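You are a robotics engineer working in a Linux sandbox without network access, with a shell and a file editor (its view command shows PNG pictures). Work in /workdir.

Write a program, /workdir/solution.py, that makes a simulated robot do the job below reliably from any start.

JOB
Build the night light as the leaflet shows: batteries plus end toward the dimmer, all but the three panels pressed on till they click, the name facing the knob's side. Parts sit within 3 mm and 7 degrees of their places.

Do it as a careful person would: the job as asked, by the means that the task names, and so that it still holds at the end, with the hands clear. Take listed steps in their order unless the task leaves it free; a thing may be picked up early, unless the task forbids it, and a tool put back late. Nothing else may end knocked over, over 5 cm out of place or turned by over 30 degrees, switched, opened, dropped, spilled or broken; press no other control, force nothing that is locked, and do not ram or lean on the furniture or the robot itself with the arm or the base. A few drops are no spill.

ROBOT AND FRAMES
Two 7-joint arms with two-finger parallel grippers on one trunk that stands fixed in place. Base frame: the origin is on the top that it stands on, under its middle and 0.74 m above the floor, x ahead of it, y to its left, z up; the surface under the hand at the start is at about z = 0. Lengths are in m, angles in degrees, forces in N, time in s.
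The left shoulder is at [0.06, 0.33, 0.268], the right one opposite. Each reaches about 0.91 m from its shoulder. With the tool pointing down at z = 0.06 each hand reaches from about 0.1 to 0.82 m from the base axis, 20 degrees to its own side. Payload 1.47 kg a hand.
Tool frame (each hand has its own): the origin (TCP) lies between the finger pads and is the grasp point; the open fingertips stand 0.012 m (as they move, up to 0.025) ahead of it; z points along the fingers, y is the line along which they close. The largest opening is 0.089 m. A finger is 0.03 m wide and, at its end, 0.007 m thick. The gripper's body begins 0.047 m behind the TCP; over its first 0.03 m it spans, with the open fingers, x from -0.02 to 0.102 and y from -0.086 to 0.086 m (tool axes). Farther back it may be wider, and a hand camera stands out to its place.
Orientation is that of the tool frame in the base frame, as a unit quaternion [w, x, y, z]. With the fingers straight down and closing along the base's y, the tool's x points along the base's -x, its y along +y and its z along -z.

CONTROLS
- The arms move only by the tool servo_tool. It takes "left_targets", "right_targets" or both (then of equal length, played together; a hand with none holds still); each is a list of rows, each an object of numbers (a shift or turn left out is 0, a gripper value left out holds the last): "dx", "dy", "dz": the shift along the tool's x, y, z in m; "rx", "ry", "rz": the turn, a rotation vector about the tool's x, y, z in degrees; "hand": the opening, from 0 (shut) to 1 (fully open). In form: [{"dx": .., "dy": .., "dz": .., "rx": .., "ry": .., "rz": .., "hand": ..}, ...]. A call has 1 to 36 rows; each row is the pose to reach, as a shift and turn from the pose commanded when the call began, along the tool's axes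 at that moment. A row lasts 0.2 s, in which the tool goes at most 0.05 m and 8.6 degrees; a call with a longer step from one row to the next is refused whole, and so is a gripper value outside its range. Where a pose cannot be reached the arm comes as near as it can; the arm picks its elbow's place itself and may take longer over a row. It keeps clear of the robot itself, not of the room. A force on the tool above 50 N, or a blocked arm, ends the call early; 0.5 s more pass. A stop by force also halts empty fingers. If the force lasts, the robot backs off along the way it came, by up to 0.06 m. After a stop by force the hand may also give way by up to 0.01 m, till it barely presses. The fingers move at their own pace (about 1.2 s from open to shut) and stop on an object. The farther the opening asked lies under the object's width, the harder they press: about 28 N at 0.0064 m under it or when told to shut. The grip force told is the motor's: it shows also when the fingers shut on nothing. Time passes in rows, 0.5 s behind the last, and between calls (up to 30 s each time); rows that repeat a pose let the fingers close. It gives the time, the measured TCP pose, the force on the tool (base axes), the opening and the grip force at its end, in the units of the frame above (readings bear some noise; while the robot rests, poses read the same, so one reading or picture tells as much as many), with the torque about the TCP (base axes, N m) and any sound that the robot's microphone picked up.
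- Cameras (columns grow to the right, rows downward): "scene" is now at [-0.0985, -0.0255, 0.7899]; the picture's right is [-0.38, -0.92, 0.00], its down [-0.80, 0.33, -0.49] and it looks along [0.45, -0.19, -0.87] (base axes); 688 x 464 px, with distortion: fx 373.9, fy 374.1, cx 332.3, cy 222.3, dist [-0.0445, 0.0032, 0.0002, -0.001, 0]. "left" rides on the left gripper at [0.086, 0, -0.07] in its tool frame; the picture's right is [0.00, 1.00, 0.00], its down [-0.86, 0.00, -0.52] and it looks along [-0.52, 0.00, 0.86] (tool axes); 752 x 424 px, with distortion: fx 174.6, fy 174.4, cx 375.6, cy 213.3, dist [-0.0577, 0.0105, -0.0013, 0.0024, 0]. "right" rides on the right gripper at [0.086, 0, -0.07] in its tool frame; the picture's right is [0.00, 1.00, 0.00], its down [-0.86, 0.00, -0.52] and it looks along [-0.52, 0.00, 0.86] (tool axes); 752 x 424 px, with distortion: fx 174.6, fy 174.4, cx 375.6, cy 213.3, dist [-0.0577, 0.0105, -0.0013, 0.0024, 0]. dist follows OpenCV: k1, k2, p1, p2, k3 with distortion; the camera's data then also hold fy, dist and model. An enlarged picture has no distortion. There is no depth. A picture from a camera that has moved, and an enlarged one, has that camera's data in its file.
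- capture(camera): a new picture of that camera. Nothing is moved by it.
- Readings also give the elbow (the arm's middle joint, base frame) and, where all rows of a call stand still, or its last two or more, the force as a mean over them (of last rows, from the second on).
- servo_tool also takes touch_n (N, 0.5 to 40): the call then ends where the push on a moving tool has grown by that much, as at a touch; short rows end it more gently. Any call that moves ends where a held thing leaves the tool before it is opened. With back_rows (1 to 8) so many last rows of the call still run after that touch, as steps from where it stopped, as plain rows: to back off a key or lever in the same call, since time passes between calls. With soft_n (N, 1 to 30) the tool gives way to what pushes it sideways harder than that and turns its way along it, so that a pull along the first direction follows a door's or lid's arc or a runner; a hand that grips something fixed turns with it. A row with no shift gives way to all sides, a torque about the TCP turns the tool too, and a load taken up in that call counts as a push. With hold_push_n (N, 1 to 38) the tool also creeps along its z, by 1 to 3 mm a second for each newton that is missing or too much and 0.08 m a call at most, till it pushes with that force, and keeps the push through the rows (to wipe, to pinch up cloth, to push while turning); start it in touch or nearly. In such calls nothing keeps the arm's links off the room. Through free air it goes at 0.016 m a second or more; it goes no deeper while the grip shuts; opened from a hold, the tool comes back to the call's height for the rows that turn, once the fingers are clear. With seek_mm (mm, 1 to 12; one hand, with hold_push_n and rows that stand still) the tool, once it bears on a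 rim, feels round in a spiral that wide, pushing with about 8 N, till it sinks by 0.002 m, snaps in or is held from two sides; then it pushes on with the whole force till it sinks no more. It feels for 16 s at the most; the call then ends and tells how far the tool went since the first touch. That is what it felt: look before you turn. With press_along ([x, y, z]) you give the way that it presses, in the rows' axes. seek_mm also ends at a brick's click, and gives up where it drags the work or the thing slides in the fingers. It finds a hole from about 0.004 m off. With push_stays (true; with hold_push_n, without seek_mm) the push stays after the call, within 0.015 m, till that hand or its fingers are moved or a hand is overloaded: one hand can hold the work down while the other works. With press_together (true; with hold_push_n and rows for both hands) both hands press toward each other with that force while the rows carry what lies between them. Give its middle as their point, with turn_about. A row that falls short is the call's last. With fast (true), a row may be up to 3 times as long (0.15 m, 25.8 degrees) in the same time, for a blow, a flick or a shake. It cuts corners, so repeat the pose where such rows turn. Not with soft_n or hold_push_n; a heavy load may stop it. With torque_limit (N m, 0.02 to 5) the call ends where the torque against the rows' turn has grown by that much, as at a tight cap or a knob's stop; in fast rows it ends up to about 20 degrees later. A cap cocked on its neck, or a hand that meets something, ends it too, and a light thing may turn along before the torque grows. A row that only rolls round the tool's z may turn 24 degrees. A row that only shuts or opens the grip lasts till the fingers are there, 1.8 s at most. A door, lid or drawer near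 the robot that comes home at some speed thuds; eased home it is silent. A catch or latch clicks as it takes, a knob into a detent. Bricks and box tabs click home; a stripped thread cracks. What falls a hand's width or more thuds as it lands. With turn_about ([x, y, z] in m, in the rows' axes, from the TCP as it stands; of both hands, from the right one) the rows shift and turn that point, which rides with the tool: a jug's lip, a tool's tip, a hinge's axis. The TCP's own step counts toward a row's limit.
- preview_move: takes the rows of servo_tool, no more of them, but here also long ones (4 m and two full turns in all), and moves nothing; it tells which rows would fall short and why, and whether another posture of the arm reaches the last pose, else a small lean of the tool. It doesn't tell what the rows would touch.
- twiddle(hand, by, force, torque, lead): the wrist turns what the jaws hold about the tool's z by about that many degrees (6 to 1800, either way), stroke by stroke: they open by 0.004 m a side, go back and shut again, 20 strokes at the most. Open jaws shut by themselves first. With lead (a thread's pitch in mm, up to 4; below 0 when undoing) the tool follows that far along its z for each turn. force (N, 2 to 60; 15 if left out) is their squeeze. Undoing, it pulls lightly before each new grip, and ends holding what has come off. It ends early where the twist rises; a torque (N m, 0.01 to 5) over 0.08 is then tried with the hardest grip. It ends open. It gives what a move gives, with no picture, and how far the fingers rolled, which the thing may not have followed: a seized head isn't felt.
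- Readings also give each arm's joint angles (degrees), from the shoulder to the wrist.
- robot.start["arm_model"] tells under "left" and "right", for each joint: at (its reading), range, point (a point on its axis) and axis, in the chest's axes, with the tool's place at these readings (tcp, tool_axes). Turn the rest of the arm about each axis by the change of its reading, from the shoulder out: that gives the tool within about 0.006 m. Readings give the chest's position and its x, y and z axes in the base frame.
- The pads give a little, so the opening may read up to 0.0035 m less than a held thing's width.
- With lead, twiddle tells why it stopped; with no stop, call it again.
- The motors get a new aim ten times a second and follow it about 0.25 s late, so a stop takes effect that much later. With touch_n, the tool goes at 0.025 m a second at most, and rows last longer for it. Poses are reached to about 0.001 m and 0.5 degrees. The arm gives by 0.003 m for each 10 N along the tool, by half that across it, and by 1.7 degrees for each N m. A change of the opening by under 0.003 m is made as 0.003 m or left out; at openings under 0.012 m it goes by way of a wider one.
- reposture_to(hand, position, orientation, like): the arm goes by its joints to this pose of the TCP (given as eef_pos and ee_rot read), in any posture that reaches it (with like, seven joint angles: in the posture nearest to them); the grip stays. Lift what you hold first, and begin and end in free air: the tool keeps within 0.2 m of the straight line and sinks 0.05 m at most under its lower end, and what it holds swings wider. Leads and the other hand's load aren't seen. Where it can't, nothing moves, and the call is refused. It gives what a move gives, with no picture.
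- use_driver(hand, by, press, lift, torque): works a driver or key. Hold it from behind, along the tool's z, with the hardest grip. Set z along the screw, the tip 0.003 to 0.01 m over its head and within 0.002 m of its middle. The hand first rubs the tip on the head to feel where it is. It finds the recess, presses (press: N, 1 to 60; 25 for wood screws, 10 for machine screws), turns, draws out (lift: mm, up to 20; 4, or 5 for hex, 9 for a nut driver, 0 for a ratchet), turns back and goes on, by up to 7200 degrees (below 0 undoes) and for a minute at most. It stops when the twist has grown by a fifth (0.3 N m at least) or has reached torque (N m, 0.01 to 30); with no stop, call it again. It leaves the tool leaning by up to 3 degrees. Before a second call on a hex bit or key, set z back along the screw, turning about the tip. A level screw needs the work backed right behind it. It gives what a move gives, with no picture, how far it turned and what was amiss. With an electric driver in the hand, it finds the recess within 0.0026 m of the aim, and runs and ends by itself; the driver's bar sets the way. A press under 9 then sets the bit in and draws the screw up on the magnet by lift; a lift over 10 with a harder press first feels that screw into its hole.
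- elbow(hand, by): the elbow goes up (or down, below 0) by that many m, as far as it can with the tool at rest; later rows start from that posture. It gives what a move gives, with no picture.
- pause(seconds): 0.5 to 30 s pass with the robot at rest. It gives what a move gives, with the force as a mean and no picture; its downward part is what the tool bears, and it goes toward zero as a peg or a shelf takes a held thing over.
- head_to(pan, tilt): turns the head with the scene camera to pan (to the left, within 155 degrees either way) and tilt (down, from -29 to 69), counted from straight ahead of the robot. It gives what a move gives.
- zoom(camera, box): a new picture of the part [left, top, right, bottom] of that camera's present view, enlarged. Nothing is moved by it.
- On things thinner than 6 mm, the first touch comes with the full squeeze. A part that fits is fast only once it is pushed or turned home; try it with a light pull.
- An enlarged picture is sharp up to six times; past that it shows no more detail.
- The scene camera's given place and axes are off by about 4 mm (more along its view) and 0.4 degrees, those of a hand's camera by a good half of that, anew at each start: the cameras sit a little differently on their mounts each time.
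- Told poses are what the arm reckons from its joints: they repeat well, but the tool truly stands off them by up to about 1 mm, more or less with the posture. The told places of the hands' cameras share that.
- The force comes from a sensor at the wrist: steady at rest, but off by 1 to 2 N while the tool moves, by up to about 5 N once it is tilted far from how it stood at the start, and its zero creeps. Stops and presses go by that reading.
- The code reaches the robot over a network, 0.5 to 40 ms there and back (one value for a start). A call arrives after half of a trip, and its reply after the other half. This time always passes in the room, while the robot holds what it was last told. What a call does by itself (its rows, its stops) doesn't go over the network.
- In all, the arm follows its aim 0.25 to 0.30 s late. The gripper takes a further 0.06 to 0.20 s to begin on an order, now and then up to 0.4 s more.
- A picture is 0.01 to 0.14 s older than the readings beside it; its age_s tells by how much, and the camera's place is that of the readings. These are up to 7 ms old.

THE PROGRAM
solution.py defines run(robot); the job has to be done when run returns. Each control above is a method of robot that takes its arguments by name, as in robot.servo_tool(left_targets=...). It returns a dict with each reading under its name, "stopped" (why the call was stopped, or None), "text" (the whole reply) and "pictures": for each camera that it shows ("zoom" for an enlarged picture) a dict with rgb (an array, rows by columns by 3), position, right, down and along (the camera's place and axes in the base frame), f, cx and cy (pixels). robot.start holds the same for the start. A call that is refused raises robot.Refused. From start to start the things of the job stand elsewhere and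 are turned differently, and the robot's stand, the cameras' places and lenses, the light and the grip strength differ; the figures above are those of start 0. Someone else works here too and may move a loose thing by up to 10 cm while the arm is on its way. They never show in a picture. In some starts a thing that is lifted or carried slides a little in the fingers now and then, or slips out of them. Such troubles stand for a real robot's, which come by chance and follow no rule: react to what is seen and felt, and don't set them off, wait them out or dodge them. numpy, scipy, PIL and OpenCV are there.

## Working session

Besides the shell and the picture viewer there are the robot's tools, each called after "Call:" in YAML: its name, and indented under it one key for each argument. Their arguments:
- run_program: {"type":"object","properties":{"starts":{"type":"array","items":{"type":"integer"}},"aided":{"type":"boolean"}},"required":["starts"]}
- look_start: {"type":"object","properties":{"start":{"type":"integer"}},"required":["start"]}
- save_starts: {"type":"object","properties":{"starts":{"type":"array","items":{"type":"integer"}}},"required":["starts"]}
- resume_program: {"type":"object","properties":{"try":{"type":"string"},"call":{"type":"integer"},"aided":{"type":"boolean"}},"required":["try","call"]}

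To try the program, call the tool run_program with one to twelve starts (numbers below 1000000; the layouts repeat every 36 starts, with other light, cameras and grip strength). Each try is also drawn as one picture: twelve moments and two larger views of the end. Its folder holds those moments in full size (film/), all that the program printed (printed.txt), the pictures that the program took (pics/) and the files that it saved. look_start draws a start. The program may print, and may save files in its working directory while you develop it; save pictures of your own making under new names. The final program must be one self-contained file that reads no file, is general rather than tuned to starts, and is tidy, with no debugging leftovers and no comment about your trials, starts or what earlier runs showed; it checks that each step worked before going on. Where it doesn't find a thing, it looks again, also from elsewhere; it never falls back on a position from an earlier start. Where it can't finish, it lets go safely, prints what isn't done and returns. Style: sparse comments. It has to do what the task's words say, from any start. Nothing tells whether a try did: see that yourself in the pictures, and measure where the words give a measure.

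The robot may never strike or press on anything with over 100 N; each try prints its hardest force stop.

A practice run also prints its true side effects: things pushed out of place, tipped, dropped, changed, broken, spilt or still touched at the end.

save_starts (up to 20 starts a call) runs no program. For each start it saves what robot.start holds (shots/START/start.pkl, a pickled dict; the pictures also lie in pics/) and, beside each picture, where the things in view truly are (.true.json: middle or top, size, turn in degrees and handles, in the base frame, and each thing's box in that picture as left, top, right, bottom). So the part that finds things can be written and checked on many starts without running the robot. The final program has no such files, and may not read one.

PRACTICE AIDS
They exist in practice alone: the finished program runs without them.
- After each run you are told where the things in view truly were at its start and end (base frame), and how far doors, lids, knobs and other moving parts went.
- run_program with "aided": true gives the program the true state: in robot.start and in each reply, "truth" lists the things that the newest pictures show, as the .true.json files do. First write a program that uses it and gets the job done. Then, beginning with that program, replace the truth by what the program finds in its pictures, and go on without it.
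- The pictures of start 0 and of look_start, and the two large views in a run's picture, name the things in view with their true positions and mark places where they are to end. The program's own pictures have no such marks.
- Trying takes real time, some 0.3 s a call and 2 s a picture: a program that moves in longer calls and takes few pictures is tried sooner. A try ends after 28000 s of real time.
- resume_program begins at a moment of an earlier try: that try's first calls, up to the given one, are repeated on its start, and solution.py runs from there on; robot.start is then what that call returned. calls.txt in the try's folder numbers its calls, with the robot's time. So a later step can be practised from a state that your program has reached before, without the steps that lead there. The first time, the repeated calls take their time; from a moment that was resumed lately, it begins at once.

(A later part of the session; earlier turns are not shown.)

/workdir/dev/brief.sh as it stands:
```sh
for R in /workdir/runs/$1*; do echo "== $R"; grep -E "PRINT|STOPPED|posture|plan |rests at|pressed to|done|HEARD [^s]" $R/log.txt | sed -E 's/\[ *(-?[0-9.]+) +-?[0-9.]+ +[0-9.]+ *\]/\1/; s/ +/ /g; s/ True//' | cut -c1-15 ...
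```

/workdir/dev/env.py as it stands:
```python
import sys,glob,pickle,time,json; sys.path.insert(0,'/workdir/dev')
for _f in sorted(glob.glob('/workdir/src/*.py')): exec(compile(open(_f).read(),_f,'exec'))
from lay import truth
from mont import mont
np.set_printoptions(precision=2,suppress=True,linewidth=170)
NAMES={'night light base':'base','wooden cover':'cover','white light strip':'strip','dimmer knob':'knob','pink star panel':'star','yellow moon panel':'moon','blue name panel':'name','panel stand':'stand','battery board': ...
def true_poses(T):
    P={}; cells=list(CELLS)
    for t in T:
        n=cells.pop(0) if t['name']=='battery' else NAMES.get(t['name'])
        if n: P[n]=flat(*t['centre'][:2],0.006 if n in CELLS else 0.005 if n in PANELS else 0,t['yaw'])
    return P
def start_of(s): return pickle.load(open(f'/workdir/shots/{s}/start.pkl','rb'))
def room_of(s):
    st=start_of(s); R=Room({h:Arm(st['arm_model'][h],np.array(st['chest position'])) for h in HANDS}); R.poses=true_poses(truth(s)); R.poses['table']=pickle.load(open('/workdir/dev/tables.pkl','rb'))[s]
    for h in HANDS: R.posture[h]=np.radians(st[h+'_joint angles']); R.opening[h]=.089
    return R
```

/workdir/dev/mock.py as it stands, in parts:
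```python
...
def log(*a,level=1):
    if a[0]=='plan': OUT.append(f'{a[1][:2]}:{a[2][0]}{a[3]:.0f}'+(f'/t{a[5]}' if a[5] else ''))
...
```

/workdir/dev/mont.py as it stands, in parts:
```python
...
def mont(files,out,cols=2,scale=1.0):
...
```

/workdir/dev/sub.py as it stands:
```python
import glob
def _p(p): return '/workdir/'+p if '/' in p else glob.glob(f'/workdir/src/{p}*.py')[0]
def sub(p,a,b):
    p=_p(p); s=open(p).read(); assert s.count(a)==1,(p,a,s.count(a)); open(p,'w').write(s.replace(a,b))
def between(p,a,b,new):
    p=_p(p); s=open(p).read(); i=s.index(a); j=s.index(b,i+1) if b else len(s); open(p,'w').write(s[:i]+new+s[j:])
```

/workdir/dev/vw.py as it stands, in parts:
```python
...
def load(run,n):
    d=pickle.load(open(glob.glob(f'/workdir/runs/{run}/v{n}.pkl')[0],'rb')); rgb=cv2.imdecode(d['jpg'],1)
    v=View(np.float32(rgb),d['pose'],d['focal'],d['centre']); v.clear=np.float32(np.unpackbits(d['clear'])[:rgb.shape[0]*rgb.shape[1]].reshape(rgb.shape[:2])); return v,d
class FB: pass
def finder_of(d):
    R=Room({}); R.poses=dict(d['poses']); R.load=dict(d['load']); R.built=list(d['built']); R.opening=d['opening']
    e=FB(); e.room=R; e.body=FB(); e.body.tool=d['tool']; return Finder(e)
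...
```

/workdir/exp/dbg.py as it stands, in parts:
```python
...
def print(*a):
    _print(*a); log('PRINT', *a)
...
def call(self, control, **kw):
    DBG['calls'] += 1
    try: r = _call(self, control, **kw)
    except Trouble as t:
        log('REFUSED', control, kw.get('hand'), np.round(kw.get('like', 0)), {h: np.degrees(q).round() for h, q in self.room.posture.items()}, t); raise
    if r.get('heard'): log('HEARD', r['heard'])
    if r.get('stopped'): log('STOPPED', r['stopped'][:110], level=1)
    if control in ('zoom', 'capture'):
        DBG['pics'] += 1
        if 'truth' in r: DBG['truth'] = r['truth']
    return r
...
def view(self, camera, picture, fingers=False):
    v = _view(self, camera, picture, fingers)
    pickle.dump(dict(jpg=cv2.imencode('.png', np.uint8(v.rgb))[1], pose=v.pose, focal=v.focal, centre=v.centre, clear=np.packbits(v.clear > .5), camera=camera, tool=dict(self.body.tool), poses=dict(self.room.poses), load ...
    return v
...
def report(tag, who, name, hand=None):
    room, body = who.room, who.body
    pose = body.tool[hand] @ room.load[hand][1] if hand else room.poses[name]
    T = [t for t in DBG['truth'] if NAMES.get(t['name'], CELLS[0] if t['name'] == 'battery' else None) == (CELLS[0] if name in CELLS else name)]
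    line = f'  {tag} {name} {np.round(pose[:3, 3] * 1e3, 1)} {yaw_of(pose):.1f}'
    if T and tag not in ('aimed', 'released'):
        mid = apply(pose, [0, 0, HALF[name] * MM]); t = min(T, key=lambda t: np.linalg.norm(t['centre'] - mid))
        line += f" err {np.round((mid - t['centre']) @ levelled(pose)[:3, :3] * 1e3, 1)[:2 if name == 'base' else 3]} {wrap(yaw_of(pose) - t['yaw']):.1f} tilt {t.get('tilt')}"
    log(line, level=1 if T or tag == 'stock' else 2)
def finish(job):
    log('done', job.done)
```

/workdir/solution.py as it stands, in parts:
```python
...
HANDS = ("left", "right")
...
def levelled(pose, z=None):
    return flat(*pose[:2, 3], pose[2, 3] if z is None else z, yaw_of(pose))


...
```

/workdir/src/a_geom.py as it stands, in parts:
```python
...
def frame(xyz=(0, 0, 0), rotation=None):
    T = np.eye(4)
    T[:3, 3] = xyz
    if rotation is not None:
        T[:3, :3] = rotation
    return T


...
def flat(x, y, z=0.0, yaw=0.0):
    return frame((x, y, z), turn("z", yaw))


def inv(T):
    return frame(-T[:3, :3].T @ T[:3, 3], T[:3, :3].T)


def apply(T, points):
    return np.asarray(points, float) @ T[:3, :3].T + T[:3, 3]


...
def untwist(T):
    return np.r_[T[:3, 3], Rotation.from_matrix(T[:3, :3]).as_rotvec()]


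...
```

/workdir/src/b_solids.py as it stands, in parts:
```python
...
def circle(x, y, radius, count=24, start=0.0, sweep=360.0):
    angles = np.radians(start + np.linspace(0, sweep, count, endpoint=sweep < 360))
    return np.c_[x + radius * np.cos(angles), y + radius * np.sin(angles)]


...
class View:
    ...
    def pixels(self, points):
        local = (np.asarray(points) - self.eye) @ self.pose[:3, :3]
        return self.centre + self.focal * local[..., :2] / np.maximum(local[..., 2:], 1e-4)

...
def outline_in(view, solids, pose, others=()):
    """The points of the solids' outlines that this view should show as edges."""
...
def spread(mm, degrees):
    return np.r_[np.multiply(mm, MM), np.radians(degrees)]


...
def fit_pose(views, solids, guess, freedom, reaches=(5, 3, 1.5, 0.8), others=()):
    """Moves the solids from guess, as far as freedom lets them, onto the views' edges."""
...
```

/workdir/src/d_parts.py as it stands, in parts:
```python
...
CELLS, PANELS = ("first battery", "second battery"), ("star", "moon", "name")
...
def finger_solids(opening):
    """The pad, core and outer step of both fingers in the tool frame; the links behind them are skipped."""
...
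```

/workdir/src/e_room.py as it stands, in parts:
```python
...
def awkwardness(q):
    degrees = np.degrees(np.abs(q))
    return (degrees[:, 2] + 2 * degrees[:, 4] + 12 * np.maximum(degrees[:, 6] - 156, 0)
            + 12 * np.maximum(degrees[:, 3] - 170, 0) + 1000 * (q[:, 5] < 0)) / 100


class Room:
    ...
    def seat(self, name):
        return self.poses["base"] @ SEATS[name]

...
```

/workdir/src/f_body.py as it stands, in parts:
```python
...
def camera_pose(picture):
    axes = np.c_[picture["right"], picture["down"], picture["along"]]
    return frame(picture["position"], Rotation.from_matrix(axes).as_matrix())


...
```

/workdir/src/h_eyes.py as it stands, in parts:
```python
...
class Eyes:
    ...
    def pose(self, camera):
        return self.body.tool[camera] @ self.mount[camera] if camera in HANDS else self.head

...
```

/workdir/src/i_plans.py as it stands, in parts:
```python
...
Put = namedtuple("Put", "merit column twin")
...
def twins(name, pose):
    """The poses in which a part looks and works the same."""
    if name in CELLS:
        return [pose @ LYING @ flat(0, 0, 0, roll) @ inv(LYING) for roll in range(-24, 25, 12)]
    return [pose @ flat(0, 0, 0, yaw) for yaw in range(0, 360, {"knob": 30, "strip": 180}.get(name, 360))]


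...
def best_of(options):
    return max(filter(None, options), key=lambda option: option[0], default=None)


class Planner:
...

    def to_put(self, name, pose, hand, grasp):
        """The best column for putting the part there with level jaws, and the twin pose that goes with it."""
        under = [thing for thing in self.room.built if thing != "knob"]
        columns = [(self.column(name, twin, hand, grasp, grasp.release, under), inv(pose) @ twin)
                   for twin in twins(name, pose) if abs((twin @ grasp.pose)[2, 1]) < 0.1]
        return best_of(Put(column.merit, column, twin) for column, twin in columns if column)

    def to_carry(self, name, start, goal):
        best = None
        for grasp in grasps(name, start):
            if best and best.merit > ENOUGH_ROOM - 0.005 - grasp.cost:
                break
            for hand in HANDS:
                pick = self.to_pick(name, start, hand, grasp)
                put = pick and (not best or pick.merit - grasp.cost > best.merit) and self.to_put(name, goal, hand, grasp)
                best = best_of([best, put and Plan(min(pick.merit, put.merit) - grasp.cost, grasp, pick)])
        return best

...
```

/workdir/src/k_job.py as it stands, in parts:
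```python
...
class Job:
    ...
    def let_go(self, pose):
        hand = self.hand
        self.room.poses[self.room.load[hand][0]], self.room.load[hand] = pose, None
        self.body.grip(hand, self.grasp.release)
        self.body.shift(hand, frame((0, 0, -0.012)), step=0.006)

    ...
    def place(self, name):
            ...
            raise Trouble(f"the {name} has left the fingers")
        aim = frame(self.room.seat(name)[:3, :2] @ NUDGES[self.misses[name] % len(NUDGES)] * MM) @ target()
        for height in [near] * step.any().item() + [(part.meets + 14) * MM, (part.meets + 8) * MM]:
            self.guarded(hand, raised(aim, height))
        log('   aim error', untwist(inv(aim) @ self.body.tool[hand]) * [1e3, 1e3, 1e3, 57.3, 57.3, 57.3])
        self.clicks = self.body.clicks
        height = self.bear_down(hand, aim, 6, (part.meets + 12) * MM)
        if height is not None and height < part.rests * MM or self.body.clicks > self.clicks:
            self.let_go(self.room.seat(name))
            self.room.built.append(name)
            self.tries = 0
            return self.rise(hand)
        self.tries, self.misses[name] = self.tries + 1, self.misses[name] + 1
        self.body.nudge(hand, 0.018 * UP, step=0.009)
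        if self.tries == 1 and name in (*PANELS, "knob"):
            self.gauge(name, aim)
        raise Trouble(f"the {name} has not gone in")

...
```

```bash
cd /workdir/dev && python3 - <<'E'
from sub import *
sub('e','''+ 12 * np.maximum(degrees[:, 3] - 170, 0) + 1000 * (q[:, 5] < 0)) / 100''','''+ 12 * np.maximum(degrees[:, 3] - 170, 0) + 100 * (q[:, 5] < 0.1)) / 100''')
between('i','    def to_put(','    def to_carry','''    def to_put(self, name, pose, hand, grasp):
        """The best column for putting the part there with level jaws, and the twin pose that goes with it.
        A panel held by its edges may go in either way round; the name is then turned afterwards."""
        under, options = [thing for thing in self.room.built if thing != "knob"], []
        turned = [pose @ flat(0, 0, 0, 180)] if name in PANELS and grasp.width > 0.01 and pose[2, 2] > 0.9 else []
        for twin in twins(name, pose) + turned:
            column = abs((twin @ grasp.pose)[2, 1]) < 0.1 and self.column(name, twin, hand, grasp, grasp.release, under)
            detour = 0.012 * (name == "name" and twin[:3, 1] @ pose[:3, 1] < 0)
            options.append(column and Put(column.merit - detour, column, inv(pose) @ twin))
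        return best_of(options)

''')
sub('k','''            self.let_go(self.room.seat(name))
            self.room.built.append(name)
            self.tries = 0
''','''            self.let_go(self.room.seat(name) @ put.twin)
            if name != "name" or put.twin[1, 1] > 0:
                self.room.built.append(name)
            self.tries = 0
''')
E
OMP_NUM_THREADS=1 timeout 560 python3 mock2.py star,moon,name 0 36 | cut -c1-110
```

```text
 0 star 0 True at [ 0.35 -0.32] free 30 st:l11/t70 st:r16/t45 gap 26 5s
 1 moon 0 False at [ 0.42 -0.43] free 8 <no hand can take the moon.> gap 52 34s
 2 name 0 True at [ 0.43 -0.44] free 47 na:r15/t45 gap 12 2s
 3 star 1 True at [ 0.31 -0.2 ] free 95 st:l1/t55 aside0,0 st:r7/t55 gap 1 3s
 4 moon 1 True at [ 0.38 -0.41] free 27 mo:r13/t90 mo:l16/t45 gap 30 2s
 5 name 1 True at [ 0.28 -0.22] free 53 na:l12/t45 gap 17 2s
 6 star 0 True at [ 0.35 -0.35] free 7 st:r13/t90 st:l3/t55 gap 14 5s
 7 moon 0 False at [ 0.31 -0.2 ] free 12 <no hand can take the moon.> gap 52 35s
 8 name 0 True at [ 0.37 -0.45] free 24 na:r10/t90 na:r13/t45 gap 17 4s
 9 star 1 True at [ 0.38 -0.19] free 33 st:r11/t55 gap 17 3s
10 moon 1 True at [ 0.3  -0.39] free 5 mo:r16/t45 gap 23 1s
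11 name 1 True at [ 0.43 -0.45] free 1 na:r14/t45 gap 12 1s
12 star 0 True at [ 0.29 -0.22] free 25 st:l10/t90 st:r16/t45 gap 22 6s
13 moon 0 True at [ 0.45 -0.11] free 4 mo:l14/t90 mo:l15/t45 gap 20 1s
14 name 0 True at [ 0.42 -0.28] free 13 na:r8/t45 aside60,0 gap 12 3s
15 star 1 True at [ 0.37 -0.29] free 15 st:l17/t45 gap 27 1s
16 moon 1 True at [ 0.23 -0.19] free 30 mo:l6/t90 mo:l16/t45 gap 13 4s
17 name 1 True at [ 0.37 -0.33] free 41 na:r4/t45 na:r16 gap 10 2s
18 star 0 True at [ 0.32 -0.21] free 3 st:l10/t55 gap 27 2s
19 moon 0 True at [ 0.32 -0.14] free 12 mo:r13/t90 mo:r16/t45 gap 10 2s
20 name 0 True at [ 0.39 -0.3 ] free 9 na:l1/t70 na:r16/t45 gap 5 2s
21 star 1 True at [ 0.27 -0.25] free 38 st:r7/t45 gap 17 1s
22 moon 1 True at [ 0.32 -0.28] free 30 mo:l13/t90 mo:l17/t45 gap 22 1s
23 name 1 True at [ 0.45 -0.29] free 25 na:r2/t45 na:l16 gap -28 3s
24 star 0 True at [ 0.43 -0.3 ] free 11 st:r13/t90 st:l14/t35 gap 16 9s
25 moon 0 True at [ 0.24 -0.04] free 35 mo:r2/t55 gap -1 7s
26 name 0 True at [ 0.3  -0.25] free 46 na:l13/t55 gap 17 2s
27 star 1 True at [ 0.34 -0.04] free 22 st:r6/t35 gap 9 1s
28 moon 1 True at [ 0.34 -0.41] free 23 mo:r12/t90 mo:l17/t45 aside60,0 <the left hand fell short.> gap 12 2s
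29 name 1 True at [ 0.28 -0.32] free 8 na:r4/t55 gap 10 2s
30 star 0 True at [ 0.44 -0.14] free 1 st:r12/t45 gap 14 1s
31 moon 0 True at [ 0.38 -0.44] free 28 mo:r11/t90 mo:l16/t45 gap 20 2s
32 name 0 True at [ 0.44 -0.07] free 8 na:r12/t45 gap 17 7s
33 star 1 True at [ 0.33 -0.11] free 7 st:l12/t70 st:r16/t55 gap 15 4s
34 moon 1 False at [ 0.34 -0.06] free 19 <no hand can take the moon.> gap 35 30s
35 name 1 True at [ 0.29 -0.33] free 18 na:l14/t90 na:l14/t35 gap 17 3s
```

```bash
cd /workdir/dev && python3 - <<'E'
from sub import *
sub('exp/dbg.py','levelled(pose)[:3, :3]','levelled(pose, 0)[:3, :3]')
between('exp/dbg.py','def finish(job)',None,'')
sub('exp/dbg.py',"built=list(self.room.built),","built=list(self.room.built), done=list(self.room.done),")
sub('exp/dbg.py',"""    if r.get('stopped'): log('STOPPED', r['stopped'][:110], level=1)""","""    if r.get('stopped'): log('STOPPED', control, r['stopped'][:75], {h: self.tool[h][:3, 3].round(3) for h in HANDS if self.room.load[h]}, level=1)""")
sub('dev/vw.py',"R.built=list(d['built']);","R.built=list(d['built']); R.done=list(d.get('done',[]));")
sub('dev/vw.py',"v.clear=np.float32(","v.rough=d['camera']=='scene'; v.clear=np.float32(")
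open('/workdir/dev/brief.sh','w').write(r'''for R in /workdir/runs/$1*; do echo "== $(basename $R)"; grep -E "PRINT|STOPPED|posture|plan |rests at|DROP|HEARD [^s]" $R/log.txt | sed -E 's/\[ *(-?[0-9.]+) +-?[0-9.]+ +[0-9.]+ *\]/\1/; s/ +/ /g; s/ battery//; s/Trying again: //; s/^\[[0-9\/]+\] rests at ([-0-9.]+) ([0-9.]+)/r\1(\2)/; s/^\[[0-9\/]+\] plan ([a-z]+) (.)[a-z]+ ([-0-9]+)[.0-9]* [-0-9.]+ ([0-9]+)/| \1:\2\3t\4/' | cut -c1-170 | awk '/PRINT|STOPPED|posture|DROP|HEARD/{printf "\n   %s\n", $0; next} {printf "%s ", $0}' | grep -v '^$'; done
''')
E
cd /workdir && python3 dev/build.py exp/dbg.py && python3 -c "import solution" && rm -f log.txt && python3 -m pyflakes solution.py 2>/dev/null | head
```

```text
(no output)
```

Call:
run_program:
  starts: [3,4,7,10,13,27]
  aided: true

```text
start 3: the program ran to its end; ended at 380 s after 174 calls; force stops 0; side effects: none; picture: runs/021_start3/film.png
truly, at the start (base frame, m): night light base middle [0.295, -0.064, 0.026], turned 166.0 degrees; yellow moon panel middle [0.491, -0.199, 0.046], turned -43.0 degrees; blue name panel middle [0.56, -0.265, 0.06], turned -43.0 degrees; pink star panel middle [0.436, -0.148, 0.046], turned -43.0 degrees; battery middle [0.118, 0.037, 0.013], turned -54.0 degrees; battery middle [0.159, 0.067, 0.013], turned -54.0 degrees; white light strip middle [0.146, -0.242, 0.007], turned -86.0 degrees; wooden cover middle [0.328, -0.31, 0.018], turned 29.0 degrees; dimmer knob middle [0.087, 0.132, 0.009], turned 6.0 degrees; leaflet middle [0.482, 0.027, 0.133], turned -47.0 degrees; battery board middle [0.138, 0.051, 0.005], turned -54.0 degrees; panel stand middle [0.505, -0.213, 0.009], turned -43.0 degrees
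truly, at the end (base frame, m): night light base middle [0.295, -0.064, 0.026], turned 166.0 degrees; yellow moon panel middle [0.491, -0.199, 0.046], turned -43.0 degrees; blue name panel middle [0.56, -0.265, 0.06], turned -43.0 degrees; pink star panel middle [0.436, -0.148, 0.046], turned -43.0 degrees; battery middle [0.119, 0.037, 0.013], turned -54.0 degrees; battery middle [0.356, -0.068, 0.024], turned 166.0 degrees; white light strip middle [0.146, -0.242, 0.007], turned -86.0 degrees; wooden cover middle [0.328, -0.31, 0.018], turned 29.0 degrees; dimmer knob middle [0.087, 0.132, 0.009], turned 6.0 degrees
Trying again: the first battery has not gone in.
Trying again: the first battery has not gone in.
Trying again: no hand can take the second battery.
Trying again: no hand can take the second battery.
Trying again: no hand can take the second battery.
Trying again: no hand can take the second battery.
Trying again: no hand can take the second battery.
Trying again: no hand can take the second battery.
Trying again: no hand can take the second battery.
Trying again: no hand can take the second battery.
Trying again: no hand can take the second battery.
Trying again: no hand can take the second battery.
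Trying again: no hand can take the second battery.
Trying again: no hand can take the second battery.
Trying again: no hand can take the second battery.
Trying again: no hand can take the second battery.
Trying again: no hand can take the second battery.
Trying again: no hand can take the second battery.
Trying again: no hand can take the second battery.
Trying again: no hand can take the second battery.
Trying again: no hand can take the second battery.
Trying again: no hand can take the second battery.
Trying again: no hand can take the second battery.
Trying again: no hand can take the second battery.
Trying again: no hand can take the second battery.
Trying again: no hand can take the second battery.
Not done: second battery, strip, cover, knob, star, moon, name.

start 4: the program ran to its end; ended at 600 s after 496 calls; force stops 0; side effects: none; picture: runs/021_start4/film.png
truly, at the start (base frame, m): night light base middle [0.333, -0.176, 0.026], turned 153.0 degrees; yellow moon panel middle [0.444, -0.424, 0.046], turned -106.0 degrees; blue name panel middle [0.418, -0.516, 0.06], turned -106.0 degrees; pink star panel middle [0.465, -0.352, 0.046], turned -106.0 degrees; battery middle [0.26, 0.029, 0.013], turned -102.0 degrees; battery middle [0.309, 0.019, 0.013], turned -102.0 degrees; white light strip middle [0.404, 0.104, 0.007], turned -64.0 degrees; wooden cover middle [0.234, -0.38, 0.018], turned -59.0 degrees; dimmer knob middle [0.191, -0.164, 0.009], turned -79.0 degrees; panel stand middle [0.439, -0.443, 0.009], turned -106.0 degrees; battery board middle [0.283, 0.025, 0.005], turned -102.0 degrees; leaflet middle [0.631, -0.309, 0.133], turned -89.0 degrees; pillar candle middle [0.65, -0.75, 0.055], turned -83.0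 degrees
truly, at the end (base frame, m): night light base middle [0.333, -0.176, 0.026], turned 153.0 degrees; yellow moon panel middle [0.385, -0.216, 0.073], turned 154.0 degrees; blue name panel middle [0.327, -0.187, 0.087], turned 153.0 degrees; pink star panel middle [0.27, -0.159, 0.073], turned 153.0 degrees; battery middle [0.337, -0.165, 0.024], turned 154.0 degrees; battery middle [0.392, -0.193, 0.024], turned 153.0 degrees; white light strip middle [0.328, -0.188, 0.024], turned 153.0 degrees; wooden cover middle [0.333, -0.176, 0.026], turned 153.0 degrees; dimmer knob middle [0.278, -0.136, 0.053], turned -19.0 degrees
Trying again: the star is not where it was.
Trying again: the star lies differently.
Trying again: the star is not where it was.
Trying again: the star lies differently.
The night light is built.

start 7: the program ran to its end; ended at 657 s after 567 calls; force stops 0; side effects: none; picture: runs/021_start7/film.png
truly, at the start (base frame, m): night light base middle [0.229, -0.222, 0.026], turned -69.0 degrees; yellow moon panel middle [0.351, -0.316, 0.046], turned -93.0 degrees; blue name panel middle [0.347, -0.411, 0.06], turned -93.0 degrees; pink star panel middle [0.354, -0.241, 0.046], turned -93.0 degrees; battery middle [0.122, 0.029, 0.013], turned -91.0 degrees; battery middle [0.172, 0.028, 0.013], turned -91.0 degrees; white light strip middle [0.32, 0.061, 0.007], turned -67.0 degrees; wooden cover middle [0.196, -0.462, 0.018], turned -53.0 degrees; dimmer knob middle [0.307, -0.071, 0.009], turned -97.0 degrees; leaflet middle [0.509, -0.263, 0.133], turned -91.0 degrees; panel stand middle [0.35, -0.336, 0.009], turned -93.0 degrees; pillar candle middle [0.6, -0.75, 0.055], turned -83.0 degrees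; battery board middle [0.146, 0.029, 0.005], turned -91.0 degrees
truly, at the end (base frame, m): night light base middle [0.229, -0.222, 0.026], turned -69.0 degrees; yellow moon panel middle [0.218, -0.158, 0.073], turned -68.0 degrees; blue name panel middle [0.241, -0.217, 0.087], turned -69.0 degrees; pink star panel middle [0.264, -0.278, 0.073], turned -68.0 degrees; white light strip middle [0.241, -0.217, 0.024], turned -69.0 degrees; wooden cover middle [0.229, -0.222, 0.026], turned -69.0 degrees; dimmer knob middle [0.243, -0.29, 0.053], turned 10.0 degrees
Trying again: the star has not gone in.
Trying again: the moon has not gone in.
Trying again: the moon has not gone in.
Trying again: the moon has not gone in.
The night light is built.

start 10: the program ran to its end; ended at 1160 s after 839 calls; force stops 0; side effects: none; picture: runs/021_start10/film.png
truly, at the start (base frame, m): night light base middle [0.204, -0.263, 0.026], turned -102.0 degrees; yellow moon panel middle [0.346, -0.493, 0.046], turned -95.0 degrees; blue name panel middle [0.338, -0.587, 0.06], turned -95.0 degrees; pink star panel middle [0.353, -0.418, 0.046], turned -95.0 degrees; battery middle [0.252, -0.095, 0.013], turned -72.0 degrees; battery middle [0.3, -0.079, 0.013], turned -72.0 degrees; white light strip middle [0.368, -0.263, 0.007], turned 99.0 degrees; wooden cover middle [0.16, -0.487, 0.018], turned -41.0 degrees; dimmer knob middle [0.276, 0.01, 0.009], turned 57.0 degrees; panel stand middle [0.345, -0.513, 0.009], turned -95.0 degrees; battery board middle [0.275, -0.088, 0.005], turned -72.0 degrees; leaflet middle [0.609, -0.299, 0.133], turned -98.0 degrees
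truly, at the end (base frame, m): night light base middle [0.204, -0.262, 0.026], turned -102.0 degrees; yellow moon panel middle [0.221, -0.243, 0.056], turned 78.0 degrees; blue name panel middle [0.337, -0.588, 0.06], turned -96.0 degrees; pink star panel middle [0.203, -0.328, 0.073], turned -102.0 degrees; battery middle [0.205, -0.201, 0.024], turned -102.0 degrees; battery middle [0.193, -0.262, 0.024], turned -102.0 degrees; white light strip middle [0.216, -0.265, 0.024], turned 78.0 degrees; wooden cover middle [0.204, -0.262, 0.026], turned -102.0 degrees; dimmer knob middle [0.179, -0.327, 0.053], turned -97.0 degrees
Trying again: the strip is not seen well from near.
Trying again: the strip lies differently.
Trying again: stopped in row 3 (left hand): the held thing left the tool; the commanded pose is now the measured one.
Trying again: stopped (right hand): the held thing left the tool; the commanded pose is now the measured one.
Trying again: the moon is not in its seat.
Trying again: the moon lies differently.
Trying again: the moon lies differently.
Trying again: the moon is not where it was.
Trying again: the moon is not where it was.
Trying again: the moon is not where it was.
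Trying again: no hand can take the moon.
Trying again: no hand can take the moon.
Trying again: no hand can take the moon.
Trying again: no hand can take the moon.
Trying again: no hand can take the moon.
Trying again: no hand can take the moon.
Trying again: no hand can take the moon.
Trying again: no hand can take the moon.
Trying again: no hand can take the moon.
Trying again: no hand can take the moon.
Trying again: no hand can take the moon.
Trying again: no hand can take the moon.
Trying again: the right hand met something.
Trying again: the right hand met something.
Trying again: the right hand met something.
Trying again: the right hand met something.
Trying again: the right hand met something.
Trying again: the right hand met something.
Trying again: the right hand met something.
Trying again: the right hand met something.
Trying again: the right hand met something.
Trying again: the right hand met something.
Trying again: the right hand met something.
Trying again: the right hand met something.
Trying again: the right hand met something.
Trying again: the right hand met something.
Trying again: the cover is not seen well from near.
Trying again: the right hand met something.
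Trying again: the right hand met something.
Trying again: the right hand met something.
Trying again: the right hand met something.
Trying again: the right hand met something.
Trying again: the cover is not where it was.
Trying again: the cover is not found.
Trying again: the cover is not found.
Not done: moon, name.

start 13: the program ran to its end; ended at 792 s after 604 calls; force stops 0; side effects: none; picture: runs/021_start13/film.png
truly, at the start (base frame, m): night light base middle [0.237, -0.179, 0.026], turned 143.0 degrees; yellow moon panel middle [0.416, -0.13, 0.046], turned -55.0 degrees; blue name panel middle [0.47, -0.208, 0.06], turned -55.0 degrees; pink star panel middle [0.374, -0.068, 0.046], turned -55.0 degrees; battery middle [0.138, -0.033, 0.013], turned -52.0 degrees; battery middle [0.177, -0.002, 0.013], turned -52.0 degrees; white light strip middle [0.277, 0.029, 0.007], turned 110.0 degrees; wooden cover middle [0.347, -0.389, 0.018], turned -82.0 degrees; dimmer knob middle [0.134, -0.248, 0.009], turned -125.0 degrees; leaflet middle [0.575, 0.032, 0.133], turned -47.0 degrees; panel stand middle [0.427, -0.146, 0.009], turned -55.0 degrees
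truly, at the end (base frame, m): night light base middle [0.238, -0.18, 0.026], turned 143.0 degrees; yellow moon panel middle [0.282, -0.229, 0.073], turned 143.0 degrees; blue name panel middle [0.23, -0.191, 0.087], turned 143.0 degrees; pink star panel middle [0.178, -0.151, 0.073], turned 143.0 degrees; white light strip middle [0.23, -0.19, 0.024], turned -37.0 degrees; wooden cover middle [0.238, -0.18, 0.026], turned 143.0 degrees; dimmer knob middle [0.19, -0.13, 0.053], turned -163.0 degrees
Trying again: the star is not where it was.
Trying again: the star is not where it was.
Trying again: the star is not where it was.
Trying again: the star is not seen well from near.
Trying again: the star is not seen well from near.
Trying again: the star is not seen well from near.
Trying again: the name is not seen well from near.
The night light is built.

start 27: the program ran to its end; ended at 594 s after 500 calls; force stops 0; side effects: none; picture: runs/021_start27/film.png
truly, at the start (base frame, m): night light base middle [0.247, -0.062, 0.026], turned 77.0 degrees; yellow moon panel middle [0.471, -0.206, 0.046], turned -84.0 degrees; blue name panel middle [0.48, -0.3, 0.06], turned -84.0 degrees; pink star panel middle [0.464, -0.131, 0.046], turned -84.0 degrees; battery middle [0.114, 0.121, 0.013], turned -76.0 degrees; battery middle [0.162, 0.133, 0.013], turned -76.0 degrees; white light strip middle [0.392, 0.267, 0.007], turned 42.0 degrees; wooden cover middle [0.24, -0.252, 0.018], turned -6.0 degrees; dimmer knob middle [0.188, 0.361, 0.009], turned 169.0 degrees; leaflet middle [0.605, 0.138, 0.133], turned -87.0 degrees; panel stand middle [0.473, -0.225, 0.009], turned -84.0 degrees; stock carton middle [0.65, 0.59, 0.04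], turned -97.0 degrees
truly, at the end (base frame, m): night light base middle [0.245, -0.065, 0.026], turned 77.0 degrees; yellow moon panel middle [0.218, -0.125, 0.073], turned 77.0 degrees; blue name panel middle [0.233, -0.062, 0.087], turned 77.0 degrees; pink star panel middle [0.247, 0.0, 0.073], turned 78.0 degrees; white light strip middle [0.233, -0.062, 0.024], turned 77.0 degrees; wooden cover middle [0.245, -0.065, 0.026], turned 77.0 degrees; dimmer knob middle [0.271, -0.001, 0.053], turned -93.0 degrees
Trying again: the moon has not gone in.
The night light is built.
```

```bash
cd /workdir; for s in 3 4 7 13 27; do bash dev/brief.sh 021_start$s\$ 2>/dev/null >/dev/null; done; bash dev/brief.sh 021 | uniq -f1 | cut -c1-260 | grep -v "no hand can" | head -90
```

```text
== 021_start10
| first:l4t0 r5.3(6.4) r0.3(6.1) | second:l5t0 r4.1(8.5) r-0.3(10.0) | strip:l19t0 
   [143/26] PRINT the strip is not seen well from near.
| strip:l19t0 
   [150/28] PRINT the strip lies differently.
| strip:l11t15 
   [164/30] STOPPED servo_tool stopped in row 3 (left hand): the held thing left the tool; the commanded p {'left': array([ 0.43, -0.33, 0.05])}
   [164/30] PRINT stopped in row 3 (left hand): the held thing left the tool; the commanded pose is now the measured one.
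| strip:l11t15 r2.1(6.8) r-0.9(23.0) | cover:r12t15 
   [257/47] HEARD thud
   [257/47] STOPPED reposture_to stopped (right hand): the held thing left the tool; the commanded pose is n {'right': array([0.41, 0.05, 0.29])}
   [257/47] PRINT stopped (right hand): the held thing left the tool; the commanded pose is now the measured one.
| cover:r10t15 r0.3(7.6) r-0.2(20.7) | knob:l9t30 r1.7(7.2) r-0.4(6.3) | star:l12t30 r1.3(6.5) | moon:r16t0 r8.8(8.3) 
   [485/81] PRINT the moon is not in its seat.
| moon:r6t45 
   [508/90] PRINT the moon lies differently.
| moon:l4t45 
   [518/92] PRINT the moon lies differently.
| moon:l19t0 
   [525/94] PRINT the moon is not where it was.
| moon:r6t45 
   [547/103] PRINT the moon is not where it was.
| moon:r14t55 
   [568/112] PRINT the moon is not where it was.
| name:r13t0 
   [618/123] STOPPED servo_tool stopped in row 3 (right hand): the force on the tool changed by as much as {'right': array([ 0.22, -0.27, 0.18])}
   [618/123] PRINT the right hand met something.
   [626/125] STOPPED servo_tool stopped in row 3 (right hand): the force on the tool changed by as much as {'right': array([ 0.22, -0.27, 0.18])}
   [626/125] PRINT the right hand met something.
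   [634/127] STOPPED servo_tool stopped in row 3 (right hand): the force on the tool changed by as much as {'right': array([ 0.22, -0.26, 0.18])}
   [634/127] PRINT the right hand met something.
   [642/129] STOPPED servo_tool stopped in row 3 (right hand): the force on the tool changed by as much as {'right': array([ 0.22, -0.26, 0.18])}
   [642/129] PRINT the right hand met something.
   [650/131] STOPPED servo_tool stopped in row 3 (right hand): the force on the tool changed by as much as {'right': array([ 0.22, -0.27, 0.18])}
   [650/131] PRINT the right hand met something.
   [658/133] STOPPED servo_tool stopped in row 3 (right hand): the force on the tool changed by as much as {'right': array([ 0.22, -0.26, 0.18])}
   [658/133] PRINT the right hand met something.
   [667/136] STOPPED servo_tool stopped in row 3 (right hand): the force on the tool changed by as much as {'right': array([ 0.22, -0.27, 0.18])}
   [667/136] PRINT the right hand met something.
   [675/138] STOPPED servo_tool stopped in row 3 (right hand): the force on the tool changed by as much as {'right': array([ 0.22, -0.26, 0.18])}
   [675/138] PRINT the right hand met something.
   [683/140] STOPPED servo_tool stopped in row 3 (right hand): the force on the tool changed by as much as {'right': array([ 0.22, -0.26, 0.18])}
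   [683/140] PRINT the right hand met something.
   [691/142] STOPPED servo_tool stopped in row 3 (right hand): the force on the tool changed by as much as {'right': array([ 0.22, -0.27, 0.18])}
   [691/142] PRINT the right hand met something.
   [699/144] STOPPED servo_tool stopped in row 3 (right hand): the force on the tool changed by as much as {'right': array([ 0.22, -0.26, 0.18])}
   [699/144] PRINT the right hand met something.
   [707/146] STOPPED servo_tool stopped in row 3 (right hand): the force on the tool changed by as much as {'right': array([ 0.22, -0.26, 0.18])}
   [707/146] PRINT the right hand met something.
   [715/148] STOPPED servo_tool stopped in row 3 (right hand): the force on the tool changed by as much as {'right': array([ 0.22, -0.26, 0.18])}
   [715/148] PRINT the right hand met something.
   [723/150] STOPPED servo_tool stopped in row 3 (right hand): the force on the tool changed by as much as {'right': array([ 0.22, -0.26, 0.18])}
   [723/150] PRINT the right hand met something.
   [730/152] PRINT the cover is not seen well from near.
   [734/154] STOPPED servo_tool stopped in row 3 (right hand): the force on the tool changed by as much as {'right': array([ 0.22, -0.26, 0.18])}
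   [734/154] PRINT the right hand met something.
   [740/156] STOPPED servo_tool stopped in row 3 (right hand): the force on the tool changed by as much as {'right': array([ 0.22, -0.26, 0.18])}
   [740/156] PRINT the right hand met something.
   [748/158] STOPPED servo_tool stopped in row 3 (right hand): the force on the tool changed by as much as {'right': array([ 0.22, -0.26, 0.18])}
   [748/158] PRINT the right hand met something.
   [756/160] STOPPED servo_tool stopped in row 3 (right hand): the force on the tool changed by as much as {'right': array([ 0.22, -0.26, 0.18])}
   [756/160] PRINT the right hand met something.
   [764/162] STOPPED servo_tool stopped in row 3 (right hand): the force on the tool changed by as much as {'right': array([ 0.22, -0.26, 0.18])}
   [764/162] PRINT the right hand met something.
   [770/165] PRINT the cover is not where it was.
   [795/175] PRINT the cover is not found.
r11.7(3.0) 
   [839/185] PRINT Not done: moon, name.
== 021_start13
| first:l4t0 r5.5(6.0) r0.3(5.6) | second:l4t0 r5.7(6.2) r0.1(11.2) | strip:l16t0 r0.8(7.1) r-0.7(23.0) | cover:r15t0 r1.2(7.7) r0.4(21.7) | knob:r-7t30 r0.3(9.6) r0.6(18.1) | star:r16t0 
   [324/45] PRINT the star is not where it was.
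| star:r16t0 
   [357/56] PRINT the star is not where it was.
| star:r16t0 
   [390/67] PRINT the star is not where it was.
| star:r16t0 
   [426/78] PRINT the star is not seen well from near.
| star:r16t0 
   [438/80] PRINT the star is not seen well from near.
| star:r16t0 
   [450/82] PRINT the star is not seen well from near.
| star:r16t0 r2.5(8.8) | moon:r19t0 r-0.6(8.7) | name:r17t0 
   [552/98] PRINT the name is not seen well from near.
| name:r17t0 r2.5(8.1) 
   [604/105] PRINT The night light is built.
== 021_start27
| first:r18t0 r5.7(6.8) r0.0(8.2) | second:r19t0 r5.1(6.9) r0.1(8.0) | strip:l17t0 r1.1(7.3) r-0.1(21.1) | cover:l14t0 r0.7(7.0) r0.6(21.9) | knob:r13t15 r2.0(9.3) r0.0(20.2) | star:l19t0 r-0.1(6.0) | moon:l19t0 r10.7(7.1) r-0.2(6.0) 
   [415/57] PRINT the moon has not gone in.
r0.1(6.7) | name:r16t0 r1.3(6.7) 
   [500/69] PRINT The night light is built.
```

```bash
cd /workdir && bash dev/brief.sh 021_start[347] | grep -v "no hand can" | cut -c1-220; grep -A14 "plan star" runs/021_start13/log.txt | grep -v down | head -44 | cut -c1-150
```

```text
== 021_start3
| first:r19t0 r11.1(8.4) 
   [54/14] PRINT the first has not gone in.
r11.2(6.3) 
   [73/17] PRINT the first has not gone in.
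r3.8(5.2) | first:r19t0 r5.3(8.3) r0.0(7.2) 
   [174/25] PRINT Not done: second, strip, cover, knob, star, moon, name.
== 021_start4
| first:l19t0 r5.4(6.2) r0.6(7.5) | second:l19t0 r4.8(7.1) r0.3(8.8) | strip:l19t0 r1.2(7.2) r-0.5(25.9) | cover:r13t15 r0.3(7.2) r0.3(23.1) | knob:l16t0 r2.1(6.6) r1.0(22.7) | star:r18t0 
   [304/45] PRINT the star is not where it was.
| star:r15t70 
   [326/53] PRINT the star lies differently.
| star:r18t0 
   [334/55] PRINT the star is not where it was.
| star:r15t70 
   [356/63] PRINT the star lies differently.
| star:r18t0 r1.0(7.2) | moon:r18t0 r7.3(8.6) | name:r17t0 r0.7(8.9) 
   [496/84] PRINT The night light is built.
== 021_start7
| first:l15t0 r4.8(7.2) r0.5(8.3) | second:l9t24 r4.8(6.0) r0.3(6.1) | strip:l19t0 r1.0(6.3) r-0.6(25.0) | cover:r6t15 r0.1(6.7) r0.4(20.4) | knob:l16t0 r4.4(6.1) r0.2(20.8) | star:r16t0 r11.1(8.6) r0.4(7.2) 
   [364/49] PRINT the star has not gone in.
r1.5(6.5) | moon:r18t0 r10.7(8.4) r-0.4(4.5) 
   [441/59] PRINT the moon has not gone in.
r10.6(8.7) 
   [462/62] PRINT the moon has not gone in.
r10.9(8.5) 
   [482/65] PRINT the moon has not gone in.
r-0.0(6.4) | name:r15t0 r0.1(6.5) 
   [567/77] PRINT The night light is built.
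[313/43] plan star right 16.2 [ 0.    0.   75.65] 0
[323/44]    recognise star 4 []
[324/45]    recognise star 5 []
[324/45] PRINT Trying again: the star is not where it was.
[340/52]    recognise star 13 []
[345/53]    recognise star 1 []
[350/54]    recognise star 13 ['0.92/83/z5/t0']
[350/54]   stock star [372.8 -68.8   5. ] -55.5 err [-0.  -1.4  0. ] -0.5 tilt 0
[350/54] plan star right 16.9 [ 0.    0.   75.65] 0
[356/55]    recognise star 14 []
[357/56]    recognise star 14 []
[357/56] PRINT Trying again: the star is not where it was.
[373/63]    recognise star 13 []
[378/64]    recognise star 1 []
[383/65]    recognise star 13 ['0.92/108/z5/t0']
[383/65]   stock star [373.2 -68.5   5. ] -55.3 err [-0.1 -0.9  0. ] -0.3 tilt 0
[383/65] plan star right 16.9 [ 0.    0.   75.65] 0
[389/66]    recognise star 14 []
[390/67]    recognise star 14 []
[390/67] PRINT Trying again: the star is not where it was.
[406/74]    recognise star 13 []
[411/75]    recognise star 1 []
[416/76]    recognise star 13 ['0.95/93/z5/t0', '0.80/86/z5/t0']
[416/76]   stock star [373.2 -68.6   5. ] -55.5 err [ 0.1 -1.   0. ] -0.5 tilt 0
[416/76] plan star right 16.9 [ 0.    0.   75.65] 0
[422/77]    recognise star 14 ['0.71/59/z5/t0']
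[422/77]   spot star [372.2 -68.6   5. ] -55.1 err [-0.5 -1.8  0. ] -0.1 tilt 0
[426/78]    measure star 0.88 162 [ 0.28  0.36 -2.02 -0.4   0.54 -0.15]
[426/78]    measure star 0.65 136 [-0.35 -0.   -0.02 -0.38  0.08 -0.25]
[426/78] PRINT Trying again: the star is not seen well from near.
[428/78] plan star right 16.7 [ 0.    0.   75.65] 0
[434/79]    recognise star 14 ['0.73/61/z5/t0', '0.71/60/z5/t0']
[434/79]   spot star [372.3 -68.7   5. ] -55.0 err [-0.4 -1.8  0. ] 0.0 tilt 0
[438/80]    measure star 0.86 166 [ 0.35  0.43 -1.91 -0.29  0.43 -0.17]
[438/80]    measure star 0.66 138 [-0.39 -0.03 -0.03 -0.3   0.05 -0.28]
[438/80] PRINT Trying again: the star is not seen well from near.
[440/80] plan star right 16.7 [ 0.    0.   75.65] 0
[446/81]    recognise star 14 ['0.74/62/z5/t0', '0.73/61/z5/t0']
[446/81]   spot star [372.  -68.6   5. ] -55.0 err [-0.6 -2.   0. ] -0.0 tilt 0
[450/82]    measure star 0.92 170 [ 0.4   0.59 -2.24 -0.27  0.48 -0.28]
[450/82]    measure star 0.67 141 [-0.44 -0.06 -0.01 -0.32  0.05 -0.23]
[450/82] PRINT Trying again: the star is not seen well from near.
[452/82] plan star right 16.7 [ 0.    0.   75.65] 0
[458/83]    recognise star 14 ['0.69/58/z5/t0']
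```

```bash
cd /workdir && for s in 13 4 7 27 3 10; do echo "== $s"; grep -E "plan |measure " runs/021_start$s/log.txt | awk '/plan/{h=$0; sub(/.*plan /,"",h); split(h,a," "); printf "\n%s %s:", a[1], (a[2]=="battery"?a[3]:a[2]); n=0; next} {if(n++<2){l=$0; gsub(/[][]/," ",l); sub(/.*measure [a-z]+ (battery )?/,"",l); split(l,b," "); printf " %.2f z%.1f", b[1], b[5]}}' | grep z | uniq -w12 | tr '\n' ';'; echo; done; cd dev; python3 vw.py 021_start13 2 0.9 44 78; python3 - <<'E'
from vw import *
for s in (13,4,7,27,3,10):
    st=start_of(s); out=[]
    for h in HANDS:
        w,*xyz=st[h+'_ee_rot']; T=frame(st[h+'_eef_pos'],Rotation.from_quat([*xyz,w]).as_matrix()); m0=inv(T)@camera_pose(st['pictures'][h])
        for n in range(12,60):
            if not glob.glob(f'/workdir/runs/021_start{s}/v{n}.pkl'): continue
            v,d=load(f'021_start{s}',n)
            if d['camera']==h: out.append((h[0],untwist(inv(d['tool'][h])@v.pose@inv(m0))*[1e3,1e3,1e3,57.3,57.3,57.3],(inv(d['tool'][h])@v.pose)[:3,3]*1e3)); break
    print(s,*[f'{a} {b} {c}' for a,b,c in out])
E
```

```text
== 13
first left: 0.96 z-0.5 0.96 z-0.0;second left: 0.96 z0.2 0.96 z0.0;strip left: 1.00 z-0.3 1.00 z-0.1;cover right: 0.96 z-2.0 0.83 z-0.3;knob right: 0.80 z-0.0 0.68 z-0.1;star right: 0.88 z-2.0 0.65 z-0.0;moon right: 0.97 z-1.9 0.78 z-0.0;name right: 0.98 z-2.5 0.67 z-0.0;
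== 4
first left: 0.95 z0.3 0.95 z0.0;second left: 0.96 z0.6 0.93 z0.0;strip left: 1.00 z0.1 1.00 z0.0;cover right: 0.84 z-1.0 0.82 z-0.2;knob left: 0.91 z0.0 1.00 z-0.9;star right: 0.80 z-1.0 0.81 z-0.1;moon right: 0.91 z-1.3 0.82 z-0.1;name right: 1.00 z-0.7 0.97 z-0.1;
== 7
first left: 0.80 z1.1 0.76 z0.0;second left: 0.94 z1.5 0.88 z0.1;strip left: 1.00 z0.9 1.00 z0.1;cover right: 0.94 z-0.6 0.95 z-0.2;knob left: 1.00 z0.0 0.95 z-0.1;star right: 0.89 z-1.1 0.88 z-0.1;moon right: 0.96 z-0.4 0.95 z-0.1;name right: 0.92 z-0.3 0.92 z-0.1;
== 27
first right: 0.92 z-0.7 0.93 z-0.1;second right: 0.93 z-0.7 0.93 z-0.1;strip left: 1.00 z0.3 1.00 z0.1;cover left: 0.97 z-0.1 0.97 z-0.0;knob right: 0.99 z-0.1 0.99 z-0.1;star left: 0.96 z1.2 0.87 z0.1;moon left: 0.94 z-0.8 0.93 z-0.1;name right: 0.94 z-0.8 0.91 z-0.1;
== 3
first right: 0.93 z-0.2 0.94 z-0.0;
== 10
first left: 0.94 z-0.6 0.96 z-0.1;second left: 0.93 z-0.8 0.94 z-0.1;strip left: 0.50 z-0.4;cover right: 0.90 z-0.9 0.91 z-0.4;knob left: 1.00 z0.1 1.00 z-0.8;star left: 0.94 z-0.8 0.93 z-0.1;moon right: 0.95 z-1.6 0.79 z-0.1;name right: 0.97 z-1.1 0.92 z-0.1;
13 l [-1.79  0.7   2.39 -0.23  0.01  0.14] [ 83.49   1.03 -68.03] r [ 0.99 -0.03 -2.75  0.06  0.02 -0.09] [ 85.61   0.14 -73.51]
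4 l [ 4.08  0.71 -4.28  0.01 -0.02 -0.12] [ 89.41   0.24 -74.45] r [-0.3   2.15 -3.91  0.25 -0.   -0.17] [ 86.     1.68 -74.51]
7 l [-3.46  0.95  3.57 -0.1   0.    0.1 ] [ 82.45   1.61 -66.78] r [ 0.61  1.8   3.51  0.07  0.01 -0.06] [ 85.3    2.39 -67.3 ]
27 l [-0.62  1.5   0.05 -0.05 -0.02  0.05] [ 84.66   0.96 -70.29] r [-1.06  0.29 -0.67  0.01  0.02  0.02] [ 85.56  -0.14 -71.52]
3 r [-0.02 -2.37  2.59  0.29  0.01 -0.3 ] [ 86.27  -2.   -68.32]
10 l [-1.28  2.37  4.02 -0.13  0.04  0.15] [ 84.38   1.76 -66.14] r [-1.85  0.31  2.65  0.11  0.01 -0.02] [ 84.33   0.22 -67.97]
```

```bash
cd /workdir/dev && python3 - <<'E'
from vw import *
ims=[]
for s,n in ((13,2),(4,2),(7,1),(10,2)):
    v,d=load(f'021_start{s}',n); h=d['camera']; tool=d['tool'][h]; S=finger_solids(d['opening'][h])
    fit=fit_pose([v],S,tool,spread((3,3,3),(.25,.25,.25)),(6,4,2,1,.6)); print(s,h,d['opening'][h],round(fit.score,2),fit.count,untwist(inv(tool)@fit.pose)*[1e3,1e3,1e3,57.3,57.3,57.3],v.focal)
    im=np.ascontiguousarray(np.uint8(v.rgb)[:,:,::-1]); o=outline_in(v,S,fit.pose)
    for p in v.pixels(apply(fit.pose,o['point'])): cv2.circle(im,tuple(np.int32(p*8)),8,(0,255,0),-1,cv2.LINE_AA,3)
    ims.append(im)
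mont(ims,'/workdir/pics/m.png',2,1)
E
```

```text
13 right 0.0888 0.98 122 [-0.99  0.03  2.75 -0.06 -0.02  0.09] 422.4
4 right 0.0888 0.94 118 [ 0.31 -2.14  3.91 -0.25  0.    0.17] 426.9
7 left 0.089 0.94 118 [ 3.46 -0.95 -3.57  0.1  -0.   -0.1 ] 423.4
10 right 0.0888 0.96 122 [ 1.85 -0.31 -2.65 -0.11 -0.01  0.02] 426.7
```

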